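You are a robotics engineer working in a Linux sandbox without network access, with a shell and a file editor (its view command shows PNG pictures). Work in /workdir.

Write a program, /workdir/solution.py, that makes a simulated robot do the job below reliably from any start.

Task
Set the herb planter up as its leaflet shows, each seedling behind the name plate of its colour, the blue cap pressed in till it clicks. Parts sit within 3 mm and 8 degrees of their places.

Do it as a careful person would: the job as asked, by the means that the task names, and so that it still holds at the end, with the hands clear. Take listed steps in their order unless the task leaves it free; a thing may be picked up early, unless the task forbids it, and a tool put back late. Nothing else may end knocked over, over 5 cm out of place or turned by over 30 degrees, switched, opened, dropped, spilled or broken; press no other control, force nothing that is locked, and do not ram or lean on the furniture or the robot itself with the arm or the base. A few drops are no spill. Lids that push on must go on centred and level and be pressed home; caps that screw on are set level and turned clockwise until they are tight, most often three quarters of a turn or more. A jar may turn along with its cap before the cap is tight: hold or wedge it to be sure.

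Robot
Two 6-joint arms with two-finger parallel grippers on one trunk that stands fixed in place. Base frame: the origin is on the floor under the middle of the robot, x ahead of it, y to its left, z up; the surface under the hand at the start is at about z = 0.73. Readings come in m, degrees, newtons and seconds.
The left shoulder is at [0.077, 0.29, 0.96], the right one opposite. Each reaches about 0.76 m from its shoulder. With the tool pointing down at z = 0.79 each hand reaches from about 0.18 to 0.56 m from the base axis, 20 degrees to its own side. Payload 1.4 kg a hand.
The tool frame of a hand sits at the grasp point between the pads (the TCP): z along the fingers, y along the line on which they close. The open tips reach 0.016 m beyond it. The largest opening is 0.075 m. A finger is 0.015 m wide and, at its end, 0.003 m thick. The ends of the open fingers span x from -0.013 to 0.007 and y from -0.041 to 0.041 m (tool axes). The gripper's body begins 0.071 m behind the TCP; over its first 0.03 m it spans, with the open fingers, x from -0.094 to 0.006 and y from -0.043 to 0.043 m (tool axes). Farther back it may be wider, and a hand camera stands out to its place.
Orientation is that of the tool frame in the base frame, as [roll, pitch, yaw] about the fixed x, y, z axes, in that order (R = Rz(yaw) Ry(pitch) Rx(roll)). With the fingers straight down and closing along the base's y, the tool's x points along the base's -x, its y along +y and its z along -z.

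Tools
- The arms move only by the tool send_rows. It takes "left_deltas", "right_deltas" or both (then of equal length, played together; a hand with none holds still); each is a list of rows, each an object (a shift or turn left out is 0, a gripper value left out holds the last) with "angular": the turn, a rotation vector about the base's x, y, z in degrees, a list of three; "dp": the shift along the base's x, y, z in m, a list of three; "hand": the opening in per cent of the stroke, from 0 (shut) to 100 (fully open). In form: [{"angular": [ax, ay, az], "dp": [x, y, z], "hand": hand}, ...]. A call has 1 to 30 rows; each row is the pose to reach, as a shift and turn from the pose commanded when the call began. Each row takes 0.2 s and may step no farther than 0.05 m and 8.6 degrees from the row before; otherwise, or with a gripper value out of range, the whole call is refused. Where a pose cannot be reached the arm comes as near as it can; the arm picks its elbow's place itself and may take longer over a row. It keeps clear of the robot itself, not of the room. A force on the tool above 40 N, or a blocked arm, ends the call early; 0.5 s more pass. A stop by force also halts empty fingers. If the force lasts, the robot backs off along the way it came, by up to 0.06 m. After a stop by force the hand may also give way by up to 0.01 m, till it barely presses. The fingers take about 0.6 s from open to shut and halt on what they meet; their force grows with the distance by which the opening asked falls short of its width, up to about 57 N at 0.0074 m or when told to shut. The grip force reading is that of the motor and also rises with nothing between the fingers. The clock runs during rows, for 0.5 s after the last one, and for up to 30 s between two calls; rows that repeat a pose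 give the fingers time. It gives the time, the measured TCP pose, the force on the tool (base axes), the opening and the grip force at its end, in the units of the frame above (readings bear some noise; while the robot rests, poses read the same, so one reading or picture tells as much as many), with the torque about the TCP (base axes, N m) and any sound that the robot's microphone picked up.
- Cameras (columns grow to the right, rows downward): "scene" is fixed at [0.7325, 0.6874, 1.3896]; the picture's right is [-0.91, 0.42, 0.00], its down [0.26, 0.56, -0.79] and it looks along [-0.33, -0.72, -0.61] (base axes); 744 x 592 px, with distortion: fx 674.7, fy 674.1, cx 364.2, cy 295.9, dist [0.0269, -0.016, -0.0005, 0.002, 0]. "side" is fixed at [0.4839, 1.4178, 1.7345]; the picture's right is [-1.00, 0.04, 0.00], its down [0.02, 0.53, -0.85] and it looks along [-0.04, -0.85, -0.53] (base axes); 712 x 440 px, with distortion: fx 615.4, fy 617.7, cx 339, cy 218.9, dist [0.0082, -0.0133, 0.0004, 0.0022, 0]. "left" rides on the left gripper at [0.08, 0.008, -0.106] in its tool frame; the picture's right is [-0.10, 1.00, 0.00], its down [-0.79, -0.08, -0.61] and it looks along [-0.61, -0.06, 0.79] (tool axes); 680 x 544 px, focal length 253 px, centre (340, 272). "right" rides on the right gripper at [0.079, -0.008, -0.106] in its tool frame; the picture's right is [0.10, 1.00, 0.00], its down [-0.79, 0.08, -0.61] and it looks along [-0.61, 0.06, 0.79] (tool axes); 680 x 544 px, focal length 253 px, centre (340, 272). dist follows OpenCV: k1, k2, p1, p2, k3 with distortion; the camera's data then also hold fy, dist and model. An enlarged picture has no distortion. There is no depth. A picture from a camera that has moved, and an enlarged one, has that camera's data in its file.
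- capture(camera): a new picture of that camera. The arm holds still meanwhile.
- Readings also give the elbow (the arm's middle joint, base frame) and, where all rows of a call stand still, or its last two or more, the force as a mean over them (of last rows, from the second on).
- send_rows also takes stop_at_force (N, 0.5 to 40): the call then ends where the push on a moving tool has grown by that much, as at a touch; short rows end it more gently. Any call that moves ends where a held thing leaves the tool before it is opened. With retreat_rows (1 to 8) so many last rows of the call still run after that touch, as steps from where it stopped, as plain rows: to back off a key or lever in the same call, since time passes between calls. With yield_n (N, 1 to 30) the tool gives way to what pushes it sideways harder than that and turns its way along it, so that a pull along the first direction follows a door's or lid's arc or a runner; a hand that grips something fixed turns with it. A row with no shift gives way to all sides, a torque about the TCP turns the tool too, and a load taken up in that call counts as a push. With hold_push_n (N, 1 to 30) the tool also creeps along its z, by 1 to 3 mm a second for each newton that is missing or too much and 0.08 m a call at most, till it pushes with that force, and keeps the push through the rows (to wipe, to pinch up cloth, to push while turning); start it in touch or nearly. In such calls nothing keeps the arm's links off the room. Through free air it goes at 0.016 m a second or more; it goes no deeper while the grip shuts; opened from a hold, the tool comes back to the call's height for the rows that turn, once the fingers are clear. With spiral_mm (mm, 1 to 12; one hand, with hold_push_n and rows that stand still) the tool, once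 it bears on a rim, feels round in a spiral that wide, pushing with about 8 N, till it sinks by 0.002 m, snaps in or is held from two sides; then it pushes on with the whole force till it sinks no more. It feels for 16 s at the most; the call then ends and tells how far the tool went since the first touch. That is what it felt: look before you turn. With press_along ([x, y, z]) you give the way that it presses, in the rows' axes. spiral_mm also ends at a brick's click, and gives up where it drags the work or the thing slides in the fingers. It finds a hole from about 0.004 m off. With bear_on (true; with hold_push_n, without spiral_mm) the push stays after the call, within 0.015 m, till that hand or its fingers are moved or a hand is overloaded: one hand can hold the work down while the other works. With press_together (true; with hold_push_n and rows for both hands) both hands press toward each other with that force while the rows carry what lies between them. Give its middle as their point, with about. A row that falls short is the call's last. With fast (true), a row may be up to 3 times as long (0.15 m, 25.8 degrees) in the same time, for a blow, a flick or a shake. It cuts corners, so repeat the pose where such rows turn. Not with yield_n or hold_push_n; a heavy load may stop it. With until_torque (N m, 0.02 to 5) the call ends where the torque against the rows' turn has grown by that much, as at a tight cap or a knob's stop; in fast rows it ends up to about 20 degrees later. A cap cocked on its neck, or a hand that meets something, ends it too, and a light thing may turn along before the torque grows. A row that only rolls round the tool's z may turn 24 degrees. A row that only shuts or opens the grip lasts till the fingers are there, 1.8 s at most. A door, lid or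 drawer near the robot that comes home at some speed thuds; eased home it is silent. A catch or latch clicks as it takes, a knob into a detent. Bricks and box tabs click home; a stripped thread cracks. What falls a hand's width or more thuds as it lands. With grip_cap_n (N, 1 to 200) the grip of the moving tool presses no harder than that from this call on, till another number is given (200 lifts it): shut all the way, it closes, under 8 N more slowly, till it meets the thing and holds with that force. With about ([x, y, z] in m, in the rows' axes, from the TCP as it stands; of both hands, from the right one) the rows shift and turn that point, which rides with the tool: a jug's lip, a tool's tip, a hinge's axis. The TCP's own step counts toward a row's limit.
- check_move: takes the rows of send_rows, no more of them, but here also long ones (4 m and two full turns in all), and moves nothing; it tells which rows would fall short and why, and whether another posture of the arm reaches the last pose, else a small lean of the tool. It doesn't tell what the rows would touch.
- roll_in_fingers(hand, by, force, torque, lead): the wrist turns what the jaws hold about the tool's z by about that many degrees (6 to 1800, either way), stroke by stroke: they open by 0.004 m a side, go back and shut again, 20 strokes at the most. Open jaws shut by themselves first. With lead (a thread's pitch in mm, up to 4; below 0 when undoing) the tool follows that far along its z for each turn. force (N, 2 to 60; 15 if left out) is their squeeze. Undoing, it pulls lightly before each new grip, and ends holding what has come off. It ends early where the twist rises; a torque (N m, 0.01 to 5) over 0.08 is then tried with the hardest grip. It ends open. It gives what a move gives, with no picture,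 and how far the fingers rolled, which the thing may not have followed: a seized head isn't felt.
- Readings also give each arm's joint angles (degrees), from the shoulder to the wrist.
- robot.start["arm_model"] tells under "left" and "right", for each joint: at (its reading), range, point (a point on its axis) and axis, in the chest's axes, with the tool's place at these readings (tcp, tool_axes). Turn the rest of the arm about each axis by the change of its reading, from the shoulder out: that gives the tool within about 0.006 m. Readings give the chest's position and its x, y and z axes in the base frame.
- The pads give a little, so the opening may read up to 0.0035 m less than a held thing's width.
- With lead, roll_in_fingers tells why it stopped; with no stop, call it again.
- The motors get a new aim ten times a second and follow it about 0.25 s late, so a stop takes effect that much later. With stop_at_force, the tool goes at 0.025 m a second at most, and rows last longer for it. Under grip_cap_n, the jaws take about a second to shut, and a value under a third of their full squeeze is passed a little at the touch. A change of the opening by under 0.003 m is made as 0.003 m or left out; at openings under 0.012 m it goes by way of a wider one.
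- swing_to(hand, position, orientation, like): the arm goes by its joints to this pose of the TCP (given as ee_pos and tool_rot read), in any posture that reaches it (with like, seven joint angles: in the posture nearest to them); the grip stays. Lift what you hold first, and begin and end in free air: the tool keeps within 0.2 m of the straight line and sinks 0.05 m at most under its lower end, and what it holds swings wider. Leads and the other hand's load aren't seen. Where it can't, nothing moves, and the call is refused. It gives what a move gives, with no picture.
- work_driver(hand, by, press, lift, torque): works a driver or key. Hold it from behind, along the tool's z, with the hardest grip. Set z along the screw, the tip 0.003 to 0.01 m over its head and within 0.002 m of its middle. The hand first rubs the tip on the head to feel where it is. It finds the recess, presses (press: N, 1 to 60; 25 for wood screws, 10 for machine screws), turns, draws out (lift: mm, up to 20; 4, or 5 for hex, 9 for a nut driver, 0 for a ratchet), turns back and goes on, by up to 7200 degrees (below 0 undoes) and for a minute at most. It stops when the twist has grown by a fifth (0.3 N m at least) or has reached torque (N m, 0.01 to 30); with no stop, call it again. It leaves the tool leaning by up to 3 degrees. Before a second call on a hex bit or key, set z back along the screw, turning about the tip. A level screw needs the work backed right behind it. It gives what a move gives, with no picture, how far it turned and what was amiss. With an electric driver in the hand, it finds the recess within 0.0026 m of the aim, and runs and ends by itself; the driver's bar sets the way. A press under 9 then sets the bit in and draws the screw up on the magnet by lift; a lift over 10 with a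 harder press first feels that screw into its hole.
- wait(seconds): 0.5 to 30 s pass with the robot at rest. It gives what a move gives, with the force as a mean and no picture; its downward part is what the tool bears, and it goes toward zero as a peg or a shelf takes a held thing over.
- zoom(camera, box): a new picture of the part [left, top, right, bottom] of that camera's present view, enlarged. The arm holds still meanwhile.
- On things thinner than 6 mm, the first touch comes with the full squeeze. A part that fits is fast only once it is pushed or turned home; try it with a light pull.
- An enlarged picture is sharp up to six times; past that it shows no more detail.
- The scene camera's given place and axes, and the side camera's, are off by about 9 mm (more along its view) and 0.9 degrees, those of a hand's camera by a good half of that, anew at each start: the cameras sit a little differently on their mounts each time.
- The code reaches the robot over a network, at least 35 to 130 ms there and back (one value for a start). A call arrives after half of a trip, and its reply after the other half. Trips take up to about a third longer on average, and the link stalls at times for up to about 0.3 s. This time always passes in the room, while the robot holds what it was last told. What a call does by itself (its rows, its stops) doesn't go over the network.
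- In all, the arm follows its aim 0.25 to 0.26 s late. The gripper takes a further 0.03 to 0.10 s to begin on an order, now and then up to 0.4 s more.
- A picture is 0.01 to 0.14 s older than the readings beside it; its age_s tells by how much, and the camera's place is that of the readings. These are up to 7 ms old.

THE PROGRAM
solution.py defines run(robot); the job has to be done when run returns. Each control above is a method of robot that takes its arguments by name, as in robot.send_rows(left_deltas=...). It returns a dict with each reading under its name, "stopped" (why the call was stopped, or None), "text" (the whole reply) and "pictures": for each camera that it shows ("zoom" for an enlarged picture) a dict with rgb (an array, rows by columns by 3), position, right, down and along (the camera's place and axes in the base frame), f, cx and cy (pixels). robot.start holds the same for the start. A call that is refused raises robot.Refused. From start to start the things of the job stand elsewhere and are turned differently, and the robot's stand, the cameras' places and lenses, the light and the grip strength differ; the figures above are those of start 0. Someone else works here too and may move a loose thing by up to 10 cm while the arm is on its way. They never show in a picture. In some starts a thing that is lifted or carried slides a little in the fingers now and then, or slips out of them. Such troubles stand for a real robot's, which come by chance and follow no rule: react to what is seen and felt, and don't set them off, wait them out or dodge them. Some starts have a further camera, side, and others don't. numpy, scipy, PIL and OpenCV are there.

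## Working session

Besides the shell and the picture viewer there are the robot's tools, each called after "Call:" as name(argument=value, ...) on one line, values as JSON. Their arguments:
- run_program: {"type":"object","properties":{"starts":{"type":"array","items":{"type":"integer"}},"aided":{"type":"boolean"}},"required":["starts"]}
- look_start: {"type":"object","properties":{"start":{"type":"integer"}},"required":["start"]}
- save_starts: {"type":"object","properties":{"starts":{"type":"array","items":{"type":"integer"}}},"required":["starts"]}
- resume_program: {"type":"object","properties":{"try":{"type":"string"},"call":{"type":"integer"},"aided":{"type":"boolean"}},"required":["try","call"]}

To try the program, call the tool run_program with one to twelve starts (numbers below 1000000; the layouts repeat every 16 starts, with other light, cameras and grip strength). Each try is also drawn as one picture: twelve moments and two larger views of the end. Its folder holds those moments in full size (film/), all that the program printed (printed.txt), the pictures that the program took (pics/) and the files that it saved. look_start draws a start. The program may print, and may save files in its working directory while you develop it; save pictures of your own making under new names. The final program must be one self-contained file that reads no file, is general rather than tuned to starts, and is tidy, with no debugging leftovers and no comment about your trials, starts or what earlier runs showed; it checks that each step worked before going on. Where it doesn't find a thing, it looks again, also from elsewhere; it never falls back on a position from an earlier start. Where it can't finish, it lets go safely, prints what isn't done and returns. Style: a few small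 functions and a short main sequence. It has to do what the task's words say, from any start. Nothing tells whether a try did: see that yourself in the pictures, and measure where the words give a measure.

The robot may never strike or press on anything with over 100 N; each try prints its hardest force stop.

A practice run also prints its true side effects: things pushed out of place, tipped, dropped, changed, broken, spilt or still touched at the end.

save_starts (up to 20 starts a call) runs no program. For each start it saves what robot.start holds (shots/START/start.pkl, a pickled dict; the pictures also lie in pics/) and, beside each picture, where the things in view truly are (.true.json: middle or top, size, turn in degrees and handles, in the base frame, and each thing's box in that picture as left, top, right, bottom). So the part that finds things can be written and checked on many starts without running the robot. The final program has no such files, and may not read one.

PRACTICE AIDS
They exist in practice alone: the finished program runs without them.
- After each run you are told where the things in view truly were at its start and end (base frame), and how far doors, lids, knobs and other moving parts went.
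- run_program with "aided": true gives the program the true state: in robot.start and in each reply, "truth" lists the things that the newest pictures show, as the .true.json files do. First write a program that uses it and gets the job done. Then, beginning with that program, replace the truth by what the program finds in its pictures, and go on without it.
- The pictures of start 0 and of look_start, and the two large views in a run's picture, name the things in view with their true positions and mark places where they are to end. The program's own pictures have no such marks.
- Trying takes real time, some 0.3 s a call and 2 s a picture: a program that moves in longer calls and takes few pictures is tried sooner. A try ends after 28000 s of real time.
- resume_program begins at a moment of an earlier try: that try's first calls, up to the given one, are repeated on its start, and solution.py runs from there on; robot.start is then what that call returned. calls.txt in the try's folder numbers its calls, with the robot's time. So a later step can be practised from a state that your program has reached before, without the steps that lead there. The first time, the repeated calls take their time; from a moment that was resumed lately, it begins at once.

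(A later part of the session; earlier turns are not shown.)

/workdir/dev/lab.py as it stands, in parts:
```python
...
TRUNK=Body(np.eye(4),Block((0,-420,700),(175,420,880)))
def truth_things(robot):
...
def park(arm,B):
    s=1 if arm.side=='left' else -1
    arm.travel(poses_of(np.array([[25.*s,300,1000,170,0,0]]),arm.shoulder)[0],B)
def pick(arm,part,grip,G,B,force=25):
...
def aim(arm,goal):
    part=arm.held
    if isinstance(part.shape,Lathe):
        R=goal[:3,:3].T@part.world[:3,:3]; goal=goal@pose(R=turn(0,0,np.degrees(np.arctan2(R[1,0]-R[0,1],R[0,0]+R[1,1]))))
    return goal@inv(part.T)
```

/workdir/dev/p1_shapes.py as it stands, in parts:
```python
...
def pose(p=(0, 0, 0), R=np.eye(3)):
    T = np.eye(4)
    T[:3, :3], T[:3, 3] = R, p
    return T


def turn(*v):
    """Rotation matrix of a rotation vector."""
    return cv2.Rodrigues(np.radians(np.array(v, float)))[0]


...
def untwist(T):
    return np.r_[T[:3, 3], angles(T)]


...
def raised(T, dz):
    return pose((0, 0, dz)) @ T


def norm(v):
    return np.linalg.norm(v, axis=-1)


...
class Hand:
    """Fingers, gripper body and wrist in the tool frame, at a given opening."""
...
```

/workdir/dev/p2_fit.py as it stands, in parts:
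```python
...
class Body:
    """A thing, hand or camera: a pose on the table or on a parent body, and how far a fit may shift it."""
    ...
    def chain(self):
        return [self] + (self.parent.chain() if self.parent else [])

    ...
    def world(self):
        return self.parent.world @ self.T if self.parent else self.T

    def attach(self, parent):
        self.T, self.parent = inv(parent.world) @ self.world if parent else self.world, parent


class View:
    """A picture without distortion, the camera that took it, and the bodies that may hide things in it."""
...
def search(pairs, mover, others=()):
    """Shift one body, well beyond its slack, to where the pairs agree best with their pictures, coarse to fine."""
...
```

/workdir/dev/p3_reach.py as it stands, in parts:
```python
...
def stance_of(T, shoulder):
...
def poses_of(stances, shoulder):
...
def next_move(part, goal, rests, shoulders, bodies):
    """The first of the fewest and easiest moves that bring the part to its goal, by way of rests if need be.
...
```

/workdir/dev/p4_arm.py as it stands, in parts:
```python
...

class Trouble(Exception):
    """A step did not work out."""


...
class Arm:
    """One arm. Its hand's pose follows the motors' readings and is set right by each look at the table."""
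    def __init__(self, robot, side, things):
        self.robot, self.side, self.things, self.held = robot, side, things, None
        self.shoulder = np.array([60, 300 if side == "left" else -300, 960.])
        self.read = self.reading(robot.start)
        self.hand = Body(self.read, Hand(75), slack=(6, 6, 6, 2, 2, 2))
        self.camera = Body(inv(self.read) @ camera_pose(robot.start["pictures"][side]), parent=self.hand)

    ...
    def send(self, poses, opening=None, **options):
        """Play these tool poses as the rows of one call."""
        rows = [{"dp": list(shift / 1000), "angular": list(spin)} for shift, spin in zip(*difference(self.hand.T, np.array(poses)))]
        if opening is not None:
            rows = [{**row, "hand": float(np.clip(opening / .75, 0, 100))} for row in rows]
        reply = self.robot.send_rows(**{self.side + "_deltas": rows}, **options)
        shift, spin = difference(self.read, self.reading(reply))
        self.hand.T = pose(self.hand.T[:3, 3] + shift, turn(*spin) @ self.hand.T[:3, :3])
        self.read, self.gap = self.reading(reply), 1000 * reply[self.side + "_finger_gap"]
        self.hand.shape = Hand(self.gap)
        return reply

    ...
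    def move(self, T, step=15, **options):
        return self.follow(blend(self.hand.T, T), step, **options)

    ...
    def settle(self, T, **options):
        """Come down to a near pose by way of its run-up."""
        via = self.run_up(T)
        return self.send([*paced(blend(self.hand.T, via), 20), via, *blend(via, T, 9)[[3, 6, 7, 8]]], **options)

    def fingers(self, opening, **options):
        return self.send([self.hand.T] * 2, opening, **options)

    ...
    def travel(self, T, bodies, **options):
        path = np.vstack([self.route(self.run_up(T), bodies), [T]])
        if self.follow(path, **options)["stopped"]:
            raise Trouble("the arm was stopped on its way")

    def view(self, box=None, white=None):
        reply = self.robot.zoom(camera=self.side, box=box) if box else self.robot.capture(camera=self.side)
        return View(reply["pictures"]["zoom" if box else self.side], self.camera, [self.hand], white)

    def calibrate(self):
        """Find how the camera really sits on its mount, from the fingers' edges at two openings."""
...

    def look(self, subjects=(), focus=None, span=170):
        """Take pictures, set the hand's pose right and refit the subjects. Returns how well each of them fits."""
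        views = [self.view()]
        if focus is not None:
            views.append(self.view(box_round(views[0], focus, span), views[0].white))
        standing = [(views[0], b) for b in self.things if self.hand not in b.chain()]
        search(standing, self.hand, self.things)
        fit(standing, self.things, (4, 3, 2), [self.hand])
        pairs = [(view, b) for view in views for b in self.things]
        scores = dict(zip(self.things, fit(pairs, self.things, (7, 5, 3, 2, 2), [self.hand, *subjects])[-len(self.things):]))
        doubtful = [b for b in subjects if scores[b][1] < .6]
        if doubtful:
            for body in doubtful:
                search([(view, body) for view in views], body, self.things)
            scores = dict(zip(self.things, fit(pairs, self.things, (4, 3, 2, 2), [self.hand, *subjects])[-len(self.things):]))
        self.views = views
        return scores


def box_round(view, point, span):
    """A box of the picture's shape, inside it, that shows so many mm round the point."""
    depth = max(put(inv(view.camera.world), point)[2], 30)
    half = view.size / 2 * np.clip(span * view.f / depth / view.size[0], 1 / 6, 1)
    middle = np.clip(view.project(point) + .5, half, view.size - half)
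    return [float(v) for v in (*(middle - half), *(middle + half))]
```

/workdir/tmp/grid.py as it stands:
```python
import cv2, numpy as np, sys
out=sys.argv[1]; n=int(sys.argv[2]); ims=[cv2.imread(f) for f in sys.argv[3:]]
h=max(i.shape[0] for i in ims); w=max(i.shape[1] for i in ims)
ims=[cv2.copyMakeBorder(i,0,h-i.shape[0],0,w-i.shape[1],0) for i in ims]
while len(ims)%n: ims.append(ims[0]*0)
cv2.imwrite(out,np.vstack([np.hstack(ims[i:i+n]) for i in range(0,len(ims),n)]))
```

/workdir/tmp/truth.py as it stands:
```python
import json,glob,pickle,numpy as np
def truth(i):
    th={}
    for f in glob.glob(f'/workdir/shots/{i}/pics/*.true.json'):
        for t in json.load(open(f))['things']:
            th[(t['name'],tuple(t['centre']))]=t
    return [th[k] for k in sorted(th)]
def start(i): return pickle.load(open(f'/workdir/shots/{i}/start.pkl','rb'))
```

Call:
run_program(starts=[8,11])

```text
start 8: the program ran to its end; ended at 174 s after 98 calls; force stops 0; side effects: none; picture: runs/015_start8/film.png
truly, at the start (base frame, m): planter lid middle [0.622, 0.107, 0.738], turned -82.0 degrees; growing cup middle [0.515, 0.141, 0.752], turned 13.0 degrees; basil seedling middle [0.449, -0.3, 0.772], turned -111.0 degrees; basil name plate middle [0.334, -0.078, 0.754], turned -79.0 degrees; growing cup middle [0.42, 0.126, 0.752], turned 52.0 degrees; chives seedling middle [0.572, -0.258, 0.772], turned 139.0 degrees; chives name plate middle [0.305, 0.069, 0.754], turned -79.0 degrees; growing cup middle [0.621, -0.174, 0.752], turned -74.0 degrees; thyme seedling middle [0.395, -0.29, 0.772], turned -90.0 degrees; thyme name plate middle [0.32, -0.004, 0.754], turned -79.0 degrees; dipstick middle [0.294, -0.194, 0.77], turned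 -87.0 degrees; filler cap middle [0.304, -0.29, 0.74], turned -75.0 degrees; dipstick block middle [0.294, -0.194, 0.744], turned -87.0 degrees; label rack middle [0.32, -0.004, 0.738], turned -79.0 degrees; plum jar middle [0.37, 0.305, 0.753], turned -108.0 degrees; planter trough middle [0.446, -0.09, 0.761], turned -90.0 degrees
truly, at the end (base frame, m): planter lid middle [0.622, 0.107, 0.738], turned -82.0 degrees; growing cup middle [0.515, 0.141, 0.752], turned 13.0 degrees; basil seedling middle [0.449, -0.3, 0.772], turned -111.0 degrees; basil name plate middle [0.406, 0.002, 0.761], turned -89.0 degrees; growing cup middle [0.42, 0.126, 0.752], turned 52.0 degrees; chives seedling middle [0.572, -0.258, 0.772], turned 139.0 degrees; chives name plate middle [0.406, -0.064, 0.761], turned -89.0 degrees; growing cup middle [0.621, -0.174, 0.752], turned -74.0 degrees; thyme seedling middle [0.395, -0.29, 0.772], turned -90.0 degrees; thyme name plate middle [0.406, -0.127, 0.756], turned -90.0 degrees; dipstick middle [0.294, -0.194, 0.77], turned -87.0 degrees; filler cap middle [0.304, -0.29, 0.74], turned -75.0 degrees; cherry jar middle [0.37, 0.39, 0.753], turned -117.0 degrees; plum jar middle [0.37, 0.305, 0.753], turned -108.0 degrees; apricot jar middle [0.455, 0.39, 0.753], turned -99.0 degrees; brown carton right bottom flap middle [0.34, 0.54, 0.734], turned to -0.0 degrees (shut 90.0, open 0.0)
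truly, parts that move: brown carton right bottom flap turns from 90 (shut) to 0 (open) degrees: -0 at the start, -0 to -0 on the way, -0 at the end
8.2] left_mean force: [0.86, 0.57, 0.25] | right_mean force: [-1.1, 1.11, 8.18] | the right tool went since the first touch: [-0.0001, -0.0009, -0.0017]
  seen [ 2.3 -0.   8.5  0.1 -0.8  1. ] q 0.51 0.83
chives right cost 5.2 stance [ 39.1 446.2 771.5 180.    0.  -50.9]
  pick 50 48 0.87 hand corr [-3.6  1.1  0.5 -0.4  0.3  0.2] part [-0.6 -0.9  0.  -0.   0.   0.3] err [-3.9  0.8 55.1 -0.5  0.5 -0.7]
  pick 18 47 0.97 hand corr [-0.5 -1.4 -0.3 -0.6 -0.4  0. ] part [-0.5 -0.8  0.  -0.   0.  -0.3] err [ 2.4 -2.5 15.7 -0.5 -0.4  0.5]
  pick 0 47 0.93 hand corr [-0.  -0.2  0.7 -0.2  0.3  0.4] part [ 0.1  0.2  0.  -0.   0.   0.3] err [-0.4  1.   1.1 -0.2  0.3  0. ]
  gap 3.3 23.9
  held (38, np.float32(0.96995866)) [ 0.7 -0.8  0.8  0.2 -0.7  0.2] vs plan [ 0.6  0.   2.1  0.3 -0.9 -0.3]
  over 35 [ 1.1  0.4 41.3 -0.  -0.3 -0.3] -> [ 0.2  4.  39.4  1.3 -0.2  0.3] q 0.49 0.96
  over 14 [-0.8  1.  14.1  0.3 -0.1 -0.3] -> [ 0.4  1.  14.6  0.  -0.8 -0.1] q 0.56 0.92
  over 13 [ 0.5  0.1 13.4 -0.   0.2  0.2] -> [ 0.3 -0.2 13.6 -0.2  0.2  0.2] q 0.6 0.97
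  start [ 0.3 -0.2 13.6 -0.2  0.2  0.2]
  spiral [ 2.9 -0.9  4.8  0.4  3.   0.7] [3.7, 6.1, 9.4] left_mean force: [0.17, 0.09, 0.14] | right_mean force: [-1.12, 1.0, 8.14] | the right tool went since the first touch: [0.0003, -0.0014, -0.0026]
  seen [-0.3 -0.2  5.6  0.5  2.6  0.9] q 0.56 0.78
thyme right cost 5.3 stance [ 32.2 409.  771.5 180.    0.  -57.5]
  pick 50 47 0.98 hand corr [-3.  -1.9 -1.5 -0.1  0.3 -0.2] part [ 0.8 -0.7  0.   0.   0.  -0. ] err [ 1.7 -1.6 54.   0.1  0.8 -0.4]
  pick 18 47 0.93 hand corr [-0.7 -1.6  1.   0.   0.2  0. ] part [ 0.8 -0.5  0.  -0.   0.  -0.2] err [-2.4 -1.2 16.6  0.1  0.4  0.3]
  pick 0 47 0.94 hand corr [ 0.9 -2.8  1.6 -0.5  0.   0.5] part [ 0.7 -0.   0.  -0.   0.   0.5] err [ 1.8 -1.8  1.3 -0.3 -0.1 -0.1]
  gap 3.3 24.2
  held (38, np.float32(0.9736842)) [ 0.7 -0.6  0.4  0.3  0.3  0.1] vs plan [ 1.9  0.   0.8  0.2  0.3 -0.3]
  over 35 [ 1.2 -0.2 41.8  0.1 -0.  -0.5] -> [-2.3  3.8 39.4  0.9 -0.  -0.5] q 0.5 0.91
  over 14 [-1.5  0.1 13.8 -0.2  0.   0.2] -> [-1.1  0.5 14.7 -0.3 -0.   0.2] q 0.53 0.94
  over 13 [ 0.4  2.3 11.8  0.4 -0.1 -0. ] -> [ 0.1  2.1 11.6  0.3  0.2 -0. ] q 0.54 0.93
  start [-1.  -0.1 12.6 -0.1  0.1 -0.3]
  spiral [-1.3 -0.3 -2.7 -0.4  0.6  0.3] [4.0, 2.5, 9.0] left_mean force: [0.05, 0.02, 0.12] | right_mean force: [-0.54, 0.5, 8.11] | the right tool went since the first touch: [0.0001, -0.0004, -0.0002]
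  seen [-0.5 -0.1 -1.3 -0.5  0.3  0.2] q 0.49 0.97

start 11: the program ran to its end; ended at 167 s after 98 calls; force stops 0; side effects: none; picture: runs/015_start11/film.png
truly, at the start (base frame, m): planter lid middle [0.58, 0.218, 0.738], turned 149.0 degrees; growing cup middle [0.206, 0.146, 0.752], turned 152.0 degrees; basil seedling middle [0.633, -0.059, 0.772], turned 84.0 degrees; basil name plate middle [0.423, -0.07, 0.754], turned -61.0 degrees; growing cup middle [0.238, 0.258, 0.752], turned -168.0 degrees; chives seedling middle [0.713, -0.024, 0.772], turned -72.0 degrees; chives name plate middle [0.349, 0.061, 0.754], turned -61.0 degrees; growing cup middle [0.341, 0.271, 0.752], turned -46.0 degrees; thyme seedling middle [0.602, -0.116, 0.772], turned -37.0 degrees; thyme name plate middle [0.386, -0.004, 0.754], turned -61.0 degrees; dipstick middle [0.492, -0.112, 0.77], turned -50.0 degrees; filler cap middle [0.555, -0.161, 0.74], turned -23.0 degrees; lemon jar middle [0.212, 0.361, 0.753], turned -45.0 degrees; plum jar middle [0.152, 0.301, 0.753], turned -63.0 degrees; fig jar middle [0.272, 0.421, 0.753], turned -27.0 degrees; planter trough middle [0.485, 0.075, 0.761], turned -45.0 degrees
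truly, at the end (base frame, m): planter lid middle [0.58, 0.218, 0.738], turned 149.0 degrees; growing cup middle [0.206, 0.146, 0.752], turned 152.0 degrees; basil seedling middle [0.633, -0.059, 0.772], turned 84.0 degrees; basil name plate middle [0.391, 0.112, 0.761], turned -44.0 degrees; growing cup middle [0.238, 0.258, 0.752], turned -168.0 degrees; chives seedling middle [0.713, -0.024, 0.772], turned -72.0 degrees; chives name plate middle [0.437, 0.066, 0.756], turned -45.0 degrees; growing cup middle [0.341, 0.271, 0.752], turned -46.0 degrees; thyme seedling middle [0.602, -0.116, 0.772], turned -37.0 degrees; thyme name plate middle [0.479, 0.025, 0.761], turned -45.0 degrees; dipstick middle [0.492, -0.112, 0.77], turned -50.0 degrees; filler cap middle [0.555, -0.161, 0.74], turned -23.0 degrees; address label middle [0.332, 0.53, 0.805], turned -45.0 degrees; fig jar middle [0.272, 0.421, 0.753], turned -27.0 degrees; lemon jar middle [0.212, 0.361, 0.753], turned -45.0 degrees; label feeder middle [0.351, 0.549, 0.767], turned -45.0 degrees
-2.5, 6.7] left_mean force: [0.63, -1.0, 7.93] | right_mean force: [0.96, -0.33, 0.27] | the left tool went since the first touch: [0.0028, -0.004, -0.0079]
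  seen [ 3.1  0.   0.5  2.7 -3.7  0.3] q 0.52 0.68
chives left cost 5.1 stance [-33.1 488.9 771.5 180.   -0.   11.9]
  pick 50 47 0.94 hand corr [-2.2  5.6  7.4  0.8  1.6 -0.4] part [-0.5 -0.2  0.  -0.  -0.   0.1] err [-3.6  6.2 59.7  0.5  1.4 -0.4]
  pick 18 47 0.94 hand corr [ 0.8 -2.  -5.8 -0.9 -0.5  0.3] part [ 0.4  0.4 -0.   0.   0.   0.7] err [ 0.4 -2.6 11.  -1.2 -0.3 -0.3]
  pick 0 47 0.43 hand corr [ 3.4 -0.4 -6.9  0.6 -1.3 -0. ] part [ 1.6 -1.   0.   0.   0.   0.2] err [ 3.1  2.6 -7.7  1.1 -1.3 -0. ]
  gap 3.2 28.9
  held (40, np.float32(0.6433659)) [-1.8  0.8 -1.5 -0.9  1.7 -1.3] vs plan [-3.5 -0.9 -1.6 -1.2  1.8 -1.6]
  over 35 [ 1.2 -0.8 39.9 -0.1 -0.4 -0.3] -> [ 4.4 -2.6 39.5  0.9  2.  -1. ] q 0.44 0.64
  over 14 [-2.8  0.1 15.6 -0.   0.7 -0.2] -> [ 0.2  0.3 18.1 -0.7  1.  -0. ] q 0.47 0.61
  over 13 [ 2.   0.3 15.6  0.3 -0.6  0.2] -> [ 3.6  0.  16.5  0.2  0.1  0.2] q 0.48 0.65
  start [ 3.3  0.2 15.5 -0.3 -0.6 -0.4]
  spiral [ 4.  -0.2 16.3  1.5 -0.2  1.2] [4.3, -2.3, 9.5] left_mean force: [-0.09, -0.04, 8.51] | right_mean force: [0.16, -0.04, 0.1] | the left tool went since the first touch: [-0.0002, -0.0009, -0.0002]
  seen [ 5.8  0.2 15.9  2.3  0.3  1. ] q 0.55 0.65
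thyme left cost 5.4 stance [-33.1 493.9 772.9 162.4   3.7  11.5]
  pick 50 47 0.99 hand corr [ 2.1  2.5  0.9  0.3  2.1 -0.6] part [ 0.7 -0.9 -0.  -0.   0.   0.9] err [ 1.7  6.8 52.5  0.   2.  -1.5]
  pick 18 47 0.77 hand corr [-1.3 -0.  -2.4 -0.3 -0.8  0.2] part [-1.1 -0.6 -0.  -0.   0.   0.9] err [ 0.9 -0.7 15.5 -0.4 -0.9 -0.4]
  pick 0 47 0.96 hand corr [-0.4  0.8  0.9  0.   0.2 -0.1] part [ 0.3 -0.1 -0.  -0.  -0.  -0.5] err [-0.7  0.3  0.8 -0.1  0.1  0.2]
  gap 3.2 28.7
  held (40, np.float32(0.9295603)) [1.1 0.4 0.3 0.6 0.2 0.4] vs plan [ 1.2 -0.   1.   0.5  0.3 -0.2]
  over 35 [-1.4 -0.7 41.4 -0.1 -0.  -0.6] -> [-1.2 -2.5 42.4  0.3 -0.6  0. ] q 0.37 0.9
  over 14 [ 0.6 -0.3 13.4  0.1  0.1  0.1] -> [-1.  -0.6 13.6  0.2  1.8  0. ] q 0.43 0.89
  over 13 [-0.6  0.4 12.8 -0.1  0.2  0.1] -> [-0.2  0.3 12.8 -0.  -0.3 -0.2] q 0.47 0.87
  start [-0.2  0.3 12.8 -0.  -0.3 -0.2]
  spiral [-0.6 -0.6  2.8  1.3 -3.6  0.2] [-3.8, 2.8, 6.8] left_mean force: [0.91, -1.34, 8.09] | right_mean force: [0.09, 0.02, 0.17] | the left tool went since the first touch: [-0.0015, 0.0004, -0.0048]
  seen [ 0.5  0.2  3.1  1.1 -4.4  0.4] q 0.46 0.64
```

```bash
cd /workdir; grep -h "spiral" runs/015_start8/printed.txt runs/015_start11/printed.txt | cut -c1-260; grep -n -i "sound\|click" runs/015_start*/calls.txt | head; grep -n spiral runs/015_start8/calls.txt | cut -c1-300; ls runs/015_start8/*.png; python3 tmp/grid.py tmp/a.png 1 runs/015_start8/o003_over.png runs/015_start8/o004_in.png
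```

```text
  spiral [ 1.4 -0.4  7.5  0.1  0.8  1. ] [-4.4, -3.3, 8.2] left_mean force: [0.86, 0.57, 0.25] | right_mean force: [-1.1, 1.11, 8.18] | the right tool went since the first touch: [-0.0001, -0.0009, -0.0017]
  spiral [ 2.9 -0.9  4.8  0.4  3.   0.7] [3.7, 6.1, 9.4] left_mean force: [0.17, 0.09, 0.14] | right_mean force: [-1.12, 1.0, 8.14] | the right tool went since the first touch: [0.0003, -0.0014, -0.0026]
  spiral [-1.3 -0.3 -2.7 -0.4  0.6  0.3] [4.0, 2.5, 9.0] left_mean force: [0.05, 0.02, 0.12] | right_mean force: [-0.54, 0.5, 8.11] | the right tool went since the first touch: [0.0001, -0.0004, -0.0002]
  spiral [ 4.5 -1.3 -1.7  2.7 -3.8  0.3] [5.1, -2.5, 6.7] left_mean force: [0.63, -1.0, 7.93] | right_mean force: [0.96, -0.33, 0.27] | the left tool went since the first touch: [0.0028, -0.004, -0.0079]
  spiral [ 4.  -0.2 16.3  1.5 -0.2  1.2] [4.3, -2.3, 9.5] left_mean force: [-0.09, -0.04, 8.51] | right_mean force: [0.16, -0.04, 0.1] | the left tool went since the first touch: [-0.0002, -0.0009, -0.0002]
  spiral [-0.6 -0.6  2.8  1.3 -3.6  0.2] [-3.8, 2.8, 6.8] left_mean force: [0.91, -1.34, 8.09] | right_mean force: [0.09, 0.02, 0.17] | the left tool went since the first touch: [-0.0015, 0.0004, -0.0048]
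runs/015_start8/film.png
runs/015_start8/o001_pick.png
runs/015_start8/o002_held.png
runs/015_start8/o003_over.png
runs/015_start8/o004_in.png
runs/015_start8/o005_pick.png
runs/015_start8/o006_held.png
runs/015_start8/o007_over.png
runs/015_start8/o008_in.png
runs/015_start8/o009_pick.png
runs/015_start8/o010_held.png
runs/015_start8/o011_over.png
runs/015_start8/o012_in.png
```

View /workdir/tmp/a.png

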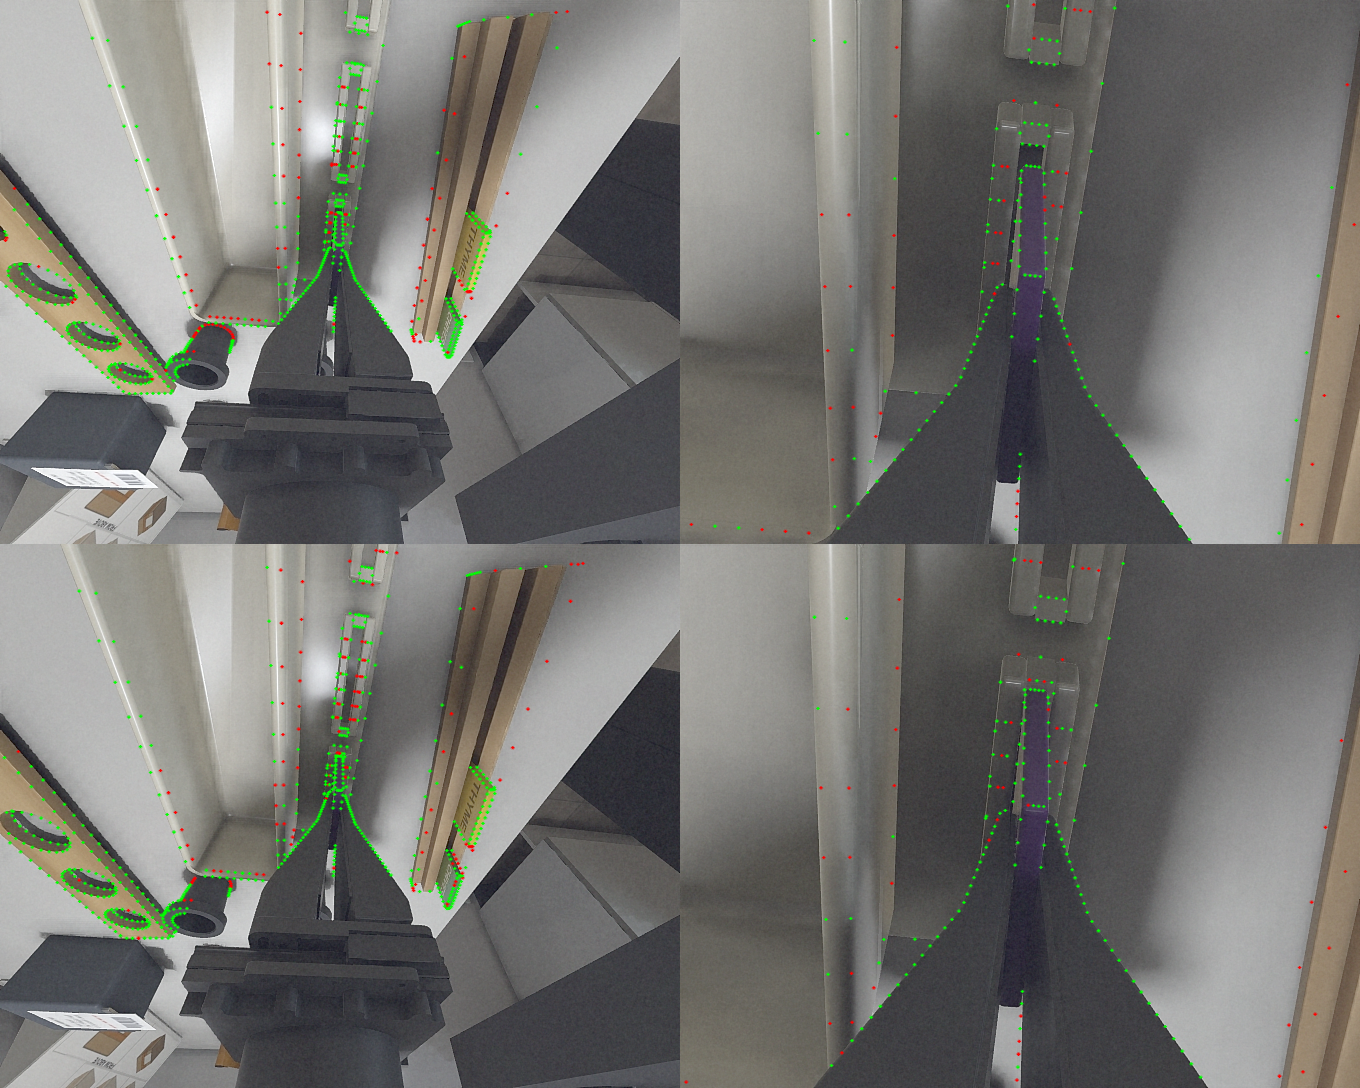

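```bash
cd /workdir; ls runs/015_start8/film runs/015_start8 | head -40; sed -n 20,45p runs/015_start8/calls.txt | cut -c1-200
```

```text
runs/015_start8:
calls.txt
film
film.png
o001_pick.png
o002_held.png
o003_over.png
o004_in.png
o005_pick.png
o006_held.png
o007_over.png
o008_in.png
o009_pick.png
o010_held.png
o011_over.png
o012_in.png
pics
printed.txt
solution.py

runs/015_start8/film:
00_0s.png
01_11s.png
02_22s.png
03_33s.png
04_56s.png
05_70s.png
06_75s.png
07_86s.png
08_110s.png
09_126s.png
10_142s.png
11_174s.png
20 25.5 s send_rows
21 27.4 s send_rows
22 27.5 s capture
23 27.6 s zoom
24 29.8 s send_rows
25 29.9 s capture
26 30.0 s zoom
27 32.8 s send_rows
28 32.9 s capture
29 33.0 s zoom
30 35.5 s send_rows
31 35.6 s capture
32 35.7 s zoom
33 38.6 s send_rows
34 56.0 s send_rows
35 56.0 s capture
36 56.2 s zoom
37 58.0 s send_rows
38 59.8 s send_rows
39 64.5 s send_rows
40 69.5 s send_rows
41 69.5 s capture
42 69.7 s zoom
43 72.6 s send_rows
44 72.7 s capture
45 72.8 s zoom
```

```bash
cd /workdir; python3 -c "
import cv2
im=cv2.imread('runs/015_start8/film.png'); print(im.shape)
h=im.shape[0]
cv2.imwrite('tmp/a.png',im[int(h*.55):])
"
```

```text
(1000, 1280, 3)
```

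View /workdir/tmp/a.png

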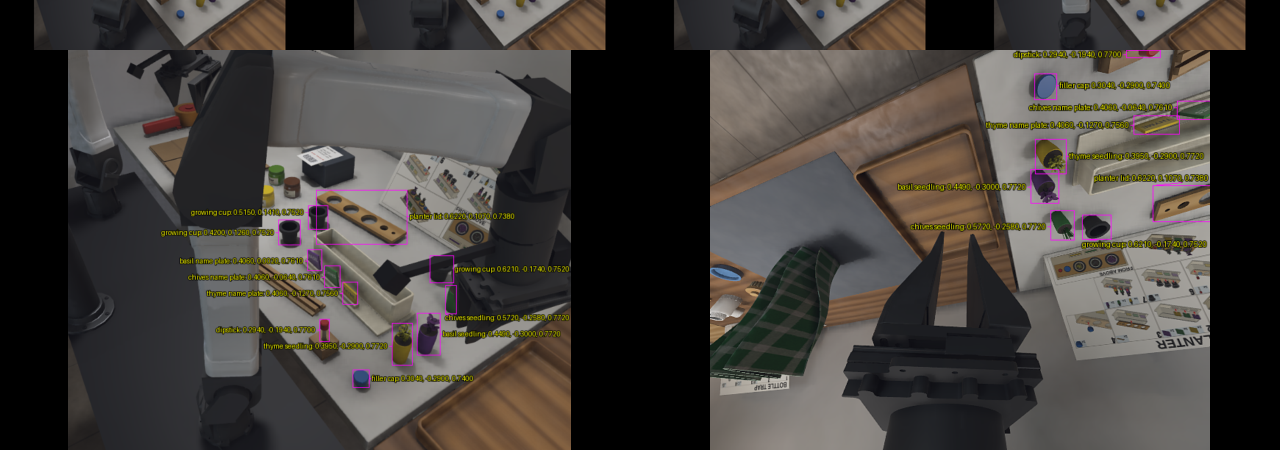

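```bash
cd /workdir; python3 - <<'E'
s=open('/workdir/dev/p4_arm.py').read()
a=s.index('    def look(self'); b=s.index('def box_round')
s=s[:a]+'''    def look(self, subjects=(), focus=None, span=170):
        """Take pictures, set the hand's pose right and refit the subjects. Returns how well each thing fits."""
        views = [self.view()]
        if focus is not None:
            views.append(self.view(box_round(views[0], focus, span), views[0].white))
        standing = [(views[0], b) for b in self.things if self.hand not in b.chain()]
        if self.doubt > 2:
            self.hand.slack = self.doubt * HAND_SLACK
            search(standing, self.hand, self.things)
            fit(standing, self.things, (4, 3, 2), [self.hand])
        self.hand.slack, self.doubt = min(self.doubt, 2) * HAND_SLACK, .7
        pairs = [(view, b) for view in views for b in self.things]
        scores = dict(zip(self.things, fit(pairs, self.things, (7, 5, 3, 2, 2), [self.hand, *subjects])[-len(self.things):]))
        doubtful = [b for b in subjects if scores[b][1] < (.35 if b.shape is TROUGH else .6)]
        if doubtful:
            for body in doubtful:
                search([(view, body) for view in views], body, self.things)
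            scores = dict(zip(self.things, fit(pairs, self.things, (4, 3, 2, 2), [self.hand, *subjects])[-len(self.things):]))
        self.views = views
        return scores


'''+s[b:]
s=s.replace('''        self.hand = Body(self.read, Hand(75), slack=(6, 6, 6, 2, 2, 2))''','''        self.hand, self.doubt = Body(self.read, Hand(75)), 6''')
s=s.replace('''        self.read, self.gap =''','''        self.doubt = min(max(self.doubt, 4), self.doubt + norm(shift) / 70 + norm(spin) / 20)
        self.read, self.gap =''')
s=s.replace('''class Trouble(Exception)''','''HAND_SLACK = np.array([1, 1, 1, .33, .33, .33])


class Trouble(Exception)''')
open('/workdir/dev/p4_arm.py','w').write(s)
E
cat >> dev/lab.py <<'E'
def brief(r):
    t=r['text']; keep=[l for l in t.split('\n') if not any(k in l for k in ('_ee_pos','_tool_rot','joint','elbow','chest','torque','clock','finger_gap','grasp_force','wrist_force','mean force'))]
    return ' | '.join(keep)[:300]
def shot(robot,cam,point,span,tag):
    p=robot.capture(camera=cam)['pictures'][cam]; z=robot.zoom(camera=cam,box=box_round(View(p),np.array(point,float),span))['pictures']['zoom']
    cv2.imwrite(f'{tag}_{cam}.png',(255*(z['rgb'][:,:,::-1]/255.)**.65).astype(np.uint8)); return z
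E
cat > dev/exp.py <<'E'
from lab import *
def run(robot):
    B=truth_things(robot); by={b.name:b for b in B}; trough=by['planter trough']; A=B+[TRUNK]
    arms=[Arm(robot,s,B) for s in ('left','right')]
    for a in arms: a.calibrate()
    for a in arms: park(a,A)
    for name,x in list(zip(('basil','chives','thyme'),CUP_X))[:2]:
        part=by[name+' name plate']; seat=pose((x,SLOT_Y,FLOOR_Z))
        if (trough.world[:3,0]@part.world[:3,0])<0: seat=seat@pose(R=turn(0,0,180))
        k,grip,G,stop,cost=next_move(part,trough.world@seat,[],[a.shoulder for a in arms],A); arm=arms[k]
        print(name,arm.side,'cost',round(cost,1),'stance',stance_of(stop@G,arm.shoulder))
        pick(arm,part,grip,G,A)
        part.slack=part.slack/2
        goal=lambda dz: aim(arm,raised(trough.world@seat,dz))
        rel=lambda: untwist(inv(trough.world@seat)@part.world)
        arm.travel(goal(35),A)
        for dz in (35,14,13):
            if dz<35: arm.settle(goal(dz))
            before=rel()
            s=arm.look([trough,part],put(trough.world@seat,np.array([0,0,dz/2+10.])),130)
            print('  over',dz,before,'->',rel(),'q',round(s[trough][1],2),round(s[part][1],2))
        if np.abs(rel()[:2]).max()>.5: arm.settle(goal(12))
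        print('  start',rel())
        for f in (2,4,7,10,14,20):
            r=arm.send([arm.hand.T]*8,hold_push_n=f,press_along=[0,0,-1])
            print('  push',f,rel(),r[arm.side+'_mean force'],brief(r))
        print([k for k in r if 'left' not in k and 'right' not in k])
        s=arm.look([trough,part],put(trough.world@seat,np.array([0,0,12.])),130)
        print('  seen',rel(),'q',round(s[trough][1],2),round(s[part][1],2))
        arm.fingers(20); part.attach(trough); arm.held=None
        arm.move(raised(arm.hand.T,45))
        park(arm,A)
    part=by['planter lid']
    k,grip,G,stop,cost=next_move(part,trough.world@pose((0,0,54)),[],[a.shoulder for a in arms],A) or next_move(part,part.world.copy(),[],[a.shoulder for a in arms],A); arm=arms[k]
    print('lid',arm.side,untwist(G),grip.width)
    pick(arm,part,grip,G,A)
    s=1 if k else -1
    arm.travel(poses_of(np.array([[40.*s,330,1050,100,0,0]]),arm.shoulder)[0],A)
    for cam in ('scene','side',arms[1-k].side):
        if cam in robot.start['pictures']: shot(robot,cam,part.world[:3,3],330,'lid')
    arm.move(arm.hand.T@pose(R=turn(0,0,60)))
    for cam in ('scene','side',arms[1-k].side):
        if cam in robot.start['pictures']: shot(robot,cam,part.world[:3,3],330,'lid2')
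E
```

```text
(no output)
```

Call:
run_program(starts=[7])

```text
start 7: the program ran to its end; ended at 122 s after 104 calls; force stops 0; side effects: hb lid is still touched; picture: runs/016_start7/film.png
truly, at the start (base frame, m): planter lid middle [0.646, -0.062, 0.738], turned 89.0 degrees; growing cup middle [0.475, 0.21, 0.752], turned 129.0 degrees; basil seedling middle [0.492, -0.219, 0.772], turned -115.0 degrees; basil name plate middle [0.336, -0.005, 0.754], turned -81.0 degrees; growing cup middle [0.569, 0.176, 0.752], turned 0.0 degrees; chives seedling middle [0.577, -0.16, 0.772], turned 90.0 degrees; chives name plate middle [0.312, 0.143, 0.754], turned -81.0 degrees; growing cup middle [0.494, 0.303, 0.752], turned 16.0 degrees; thyme seedling middle [0.402, -0.17, 0.772], turned -99.0 degrees; thyme name plate middle [0.324, 0.069, 0.754], turned -81.0 degrees; dipstick middle [0.299, -0.096, 0.77], turned -67.0 degrees; filler cap middle [0.382, -0.241, 0.74], turned -48.0 degrees; dipstick block middle [0.299, -0.096, 0.744], turned -67.0 degrees; label rack middle [0.324, 0.069, 0.738], turned -81.0 degrees; planter trough middle [0.446, 0.01, 0.761], turned -90.0 degrees; plum jar middle [0.37, 0.405, 0.753], turned -108.0 degrees
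truly, at the end (base frame, m): planter lid middle [0.681, -0.098, 0.83], turned 35.0 degrees; growing cup middle [0.475, 0.21, 0.752], turned 129.0 degrees; basil seedling middle [0.492, -0.219, 0.772], turned -115.0 degrees; basil name plate middle [0.407, 0.101, 0.761], turned -90.0 degrees; growing cup middle [0.569, 0.176, 0.752], turned 0.0 degrees; chives seedling middle [0.544, -0.111, 0.746], turned -126.0 degrees; chives name plate middle [0.406, 0.039, 0.756], turned -90.0 degrees; growing cup middle [0.494, 0.303, 0.752], turned 16.0 degrees; thyme seedling middle [0.402, -0.17, 0.772], turned -99.0 degrees; thyme name plate middle [0.324, 0.069, 0.754], turned -81.0 degrees; dipstick middle [0.299, -0.096, 0.77], turned -67.0 degrees; filler cap middle [0.382, -0.241, 0.74], turned -48.0 degrees; planter trough middle [0.446, 0.01, 0.761], turned -90.0 degrees; planter leaflet middle [0.804, 0.051, 0.863], turned -92.0 degrees; plum jar middle [0.37, 0.405, 0.753], turned -108.0 degrees; cherry jar middle [0.37, 0.49, 0.753], turned -117.0 degrees
  0.4 13.6  0.2  0.2 -0. ]
  push 2 [-0.4  0.3  8.1  0.3  0.3  0.1] [-0.81, 1.09, 2.74] 
  push 4 [-1.7  0.8  7.7  0.4  0.6  0.3] [-2.61, 1.19, 6.35] 
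  push 7 [-2.3  0.9  7.3  0.4  0.8  0.5] [-2.32, 0.49, 8.74] 
  push 10 [-2.7  1.2  6.5  0.5  1.   0.4] [-1.9, -0.84, 11.64] 
  push 14 [0.5 1.4 0.8 0.5 0.4 0.5] [-2.41, -1.87, 13.15] 
  push 20 [ 1.2  1.2 -2.3  0.5  0.3  0.6] [-2.91, -2.32, 19.67] 
['stopped', 'text', 'clock', 'chest position', 'chest axes', 'pictures']
  seen [ 1.   0.6 -1.3  0.5  1.7  0.7] q 0.38 0.64
chives left cost 5.2 stance [-41.6 461.5 771.5 180.   -0.   49. ]
  pick 50 47 0.94 hand corr [-0.5 -0.3  1.4  0.4  0.2  0.1] part [ 0.3 -1.3 -0.  -0.   0.   0.1] err [ 1.7  1.2 53.3 -0.5  0.   0.4]
  pick 18 47 0.91 hand corr [ 0.2  0.1 -1.1 -0.   0.1 -0.1] part [ 0.3  0.6 -0.  -0.   0.   0.1] err [-0.4 -0.4 16.2 -0.   0.  -0.3]
  pick 0 47 0.93 hand corr [ 0.3 -0.1 -0.2 -0.1 -0.1 -0. ] part [-0.6  0.1 -0.  -0.   0.  -0.2] err [ 0.5 -0.6 -0.5  0.2  0.1 -0. ]
  gap 3.3 27.3
  held (37, np.float32(0.9189189)) [ 0.8  0.1  0.2  0.1 -0.   0.3] vs plan [ 0.6  0.1  2.  -0.  -0.1  0.1]
  over 35 [-0.6 -1.1 39.4 -0.2 -0.2 -0. ] -> [-0.5 -0.2 38.3 -0.1 -0.6 -0.6] q 0.48 0.92
  over 14 [-0.4  0.8 13.5 -0.   0.  -0.2] -> [-0.2  0.3 12.7 -0.   0.1 -0.4] q 0.49 0.89
  over 13 [ 0.5  0.1 11.9  0.1  0.2 -0.2] -> [ 0.2 -0.1 11.8  0.1  0.8 -0.3] q 0.54 0.92
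  start [ 0.2 -0.1 11.8  0.1  0.8 -0.3]
  push 2 [ 0.5  0.6  6.6  0.2  0.9 -0.1] [-1.91, 2.54, 1.72] 
  push 4 [ 0.1 -0.2 -2.8  0.1  1.  -0.1] [-1.98, 2.23, 3.95] 
  push 7 [-0.2  0.2 -2.9  0.2  1.1 -0.1] [-3.75, 3.65, 9.09] 
  push 10 [-0.6  0.3 -3.3  0.3  1.1 -0.1] [-2.93, 2.7, 11.72] 
  push 14 [-1.6  0.8 -3.8  0.7  1.2  0. ] [1.12, -1.62, 15.65] 
  push 20 [-2.2  0.7 -5.   0.7  1.5  0.1] [-1.27, -0.28, 19.9] 
['stopped', 'text', 'clock', 'chest position', 'chest axes', 'pictures']
  seen [-3.1  0.4 -4.1  0.6  1.6  0.1] q 0.43 1.0
lid right [-60.    4.2  20.9 109.8 109.8 -30.4] 22
  pick 50 120 0.11 hand corr [-1.9  5.9  7.9 -0.1 -4.2 -0.1] part [ 0.3 -0.2 -0.  -0.   0.   0.1] err [-0.1  5.4 62.7 -0.2 -4.9 -0.1]
  pick 18 111 0.18 hand corr [ 0.1  0.1  0.7 -0.4  0.  -0.1] part [ 1.5  0.6  0.   0.  -0.   3.2] err [-5.   2.3 35.  -1.2 -2.2 -3.5]
  pick 0 113 0.16 hand corr [-0.2 -0.1  0.5  0.  -0.   0. ] part [-3.5 -4.3 -0.  -0.  -0.  -3.6] err [-4.9  4.4 34.2 -0.6 -2.1  0.1]
  gap 21.0 23.1
  held (90, np.float32(0.10980672)) [ 1.4  1.2 -1.   6.4  0.3  0.6] vs plan [ -8.6  19.2 -50.2  12.3   1.3   1. ]
```

```bash
cd /workdir
ls runs/016_start7/*.png runs/016_start7/pics | tail -42 | tr '\n' ' '; python3 tmp/grid.py tmp/a.png 1 runs/016_start7/o005_pick.png
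```

```text
087_zoom.json 087_zoom.png 093_right.json 093_right.png 094_zoom.json 094_zoom.png 097_right.json 097_right.png 098_zoom.json 098_zoom.png 100_right.json 100_right.png 101_zoom.json 101_zoom.png 106_right.json 106_right.png 107_zoom.json 107_zoom.png 109_scene.json 109_scene.png 110_zoom.json 110_zoom.png 111_side.json 111_side.png 112_zoom.json 112_zoom.png 113_left.json 113_left.png 114_zoom.json 114_zoom.png 116_scene.json 116_scene.png 117_zoom.json 117_zoom.png 118_side.json 118_side.png 119_zoom.json 119_zoom.png 120_left.json 120_left.png 121_zoom.json 121_zoom.png 
```

View /workdir/runs/016_start7/o005_pick.png

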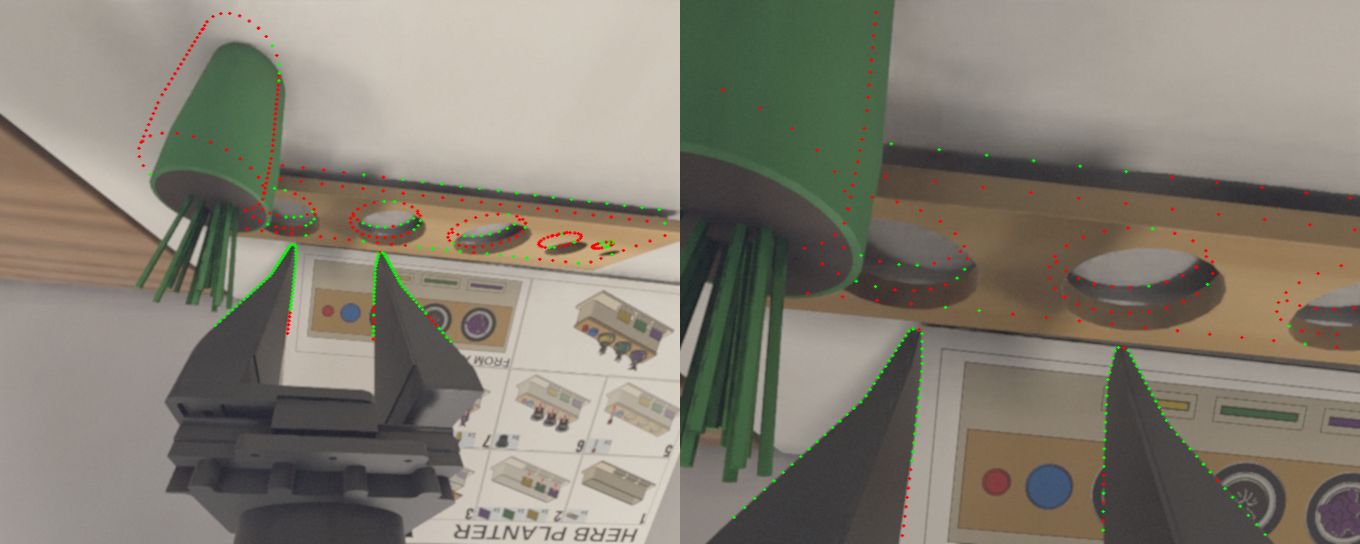

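```bash
cd /workdir; cat > tmp/rp1.py <<'E'
import sys,json,time; sys.path[:0]=['/workdir/dev','/workdir/tmp']
from lab import *
from truth import truth
def load(f):
    j=json.load(open(f+'.json')); j['rgb']=cv2.imread(f+'.png')[:,:,::-1].copy(); return j
if __name__=='__main__':
    p=load('runs/016_start7/pics/093_right'); print({k:v for k,v in p.items() if k!='rgb'})
E
python3 tmp/rp1.py; python3 tmp/grid.py tmp/a.png 3 runs/016_start7/pics/093_right.png runs/016_start7/lid_scene.png runs/016_start7/lid2_scene.png runs/016_start7/lid_side.png runs/016_start7/lid2_side.png  runs/016_start7/lid2_left.png
```

```text
{'position': [0.5199, -0.1284, 0.8539], 'right': [-0.0651, 0.9965, -0.0526], 'down': [0.3499, 0.0721, 0.934], 'along': [0.9346, 0.0424, -0.3533], 'f': 253.2, 'cx': 340.0, 'cy': 272.0, 'age_s': 0.035}
```

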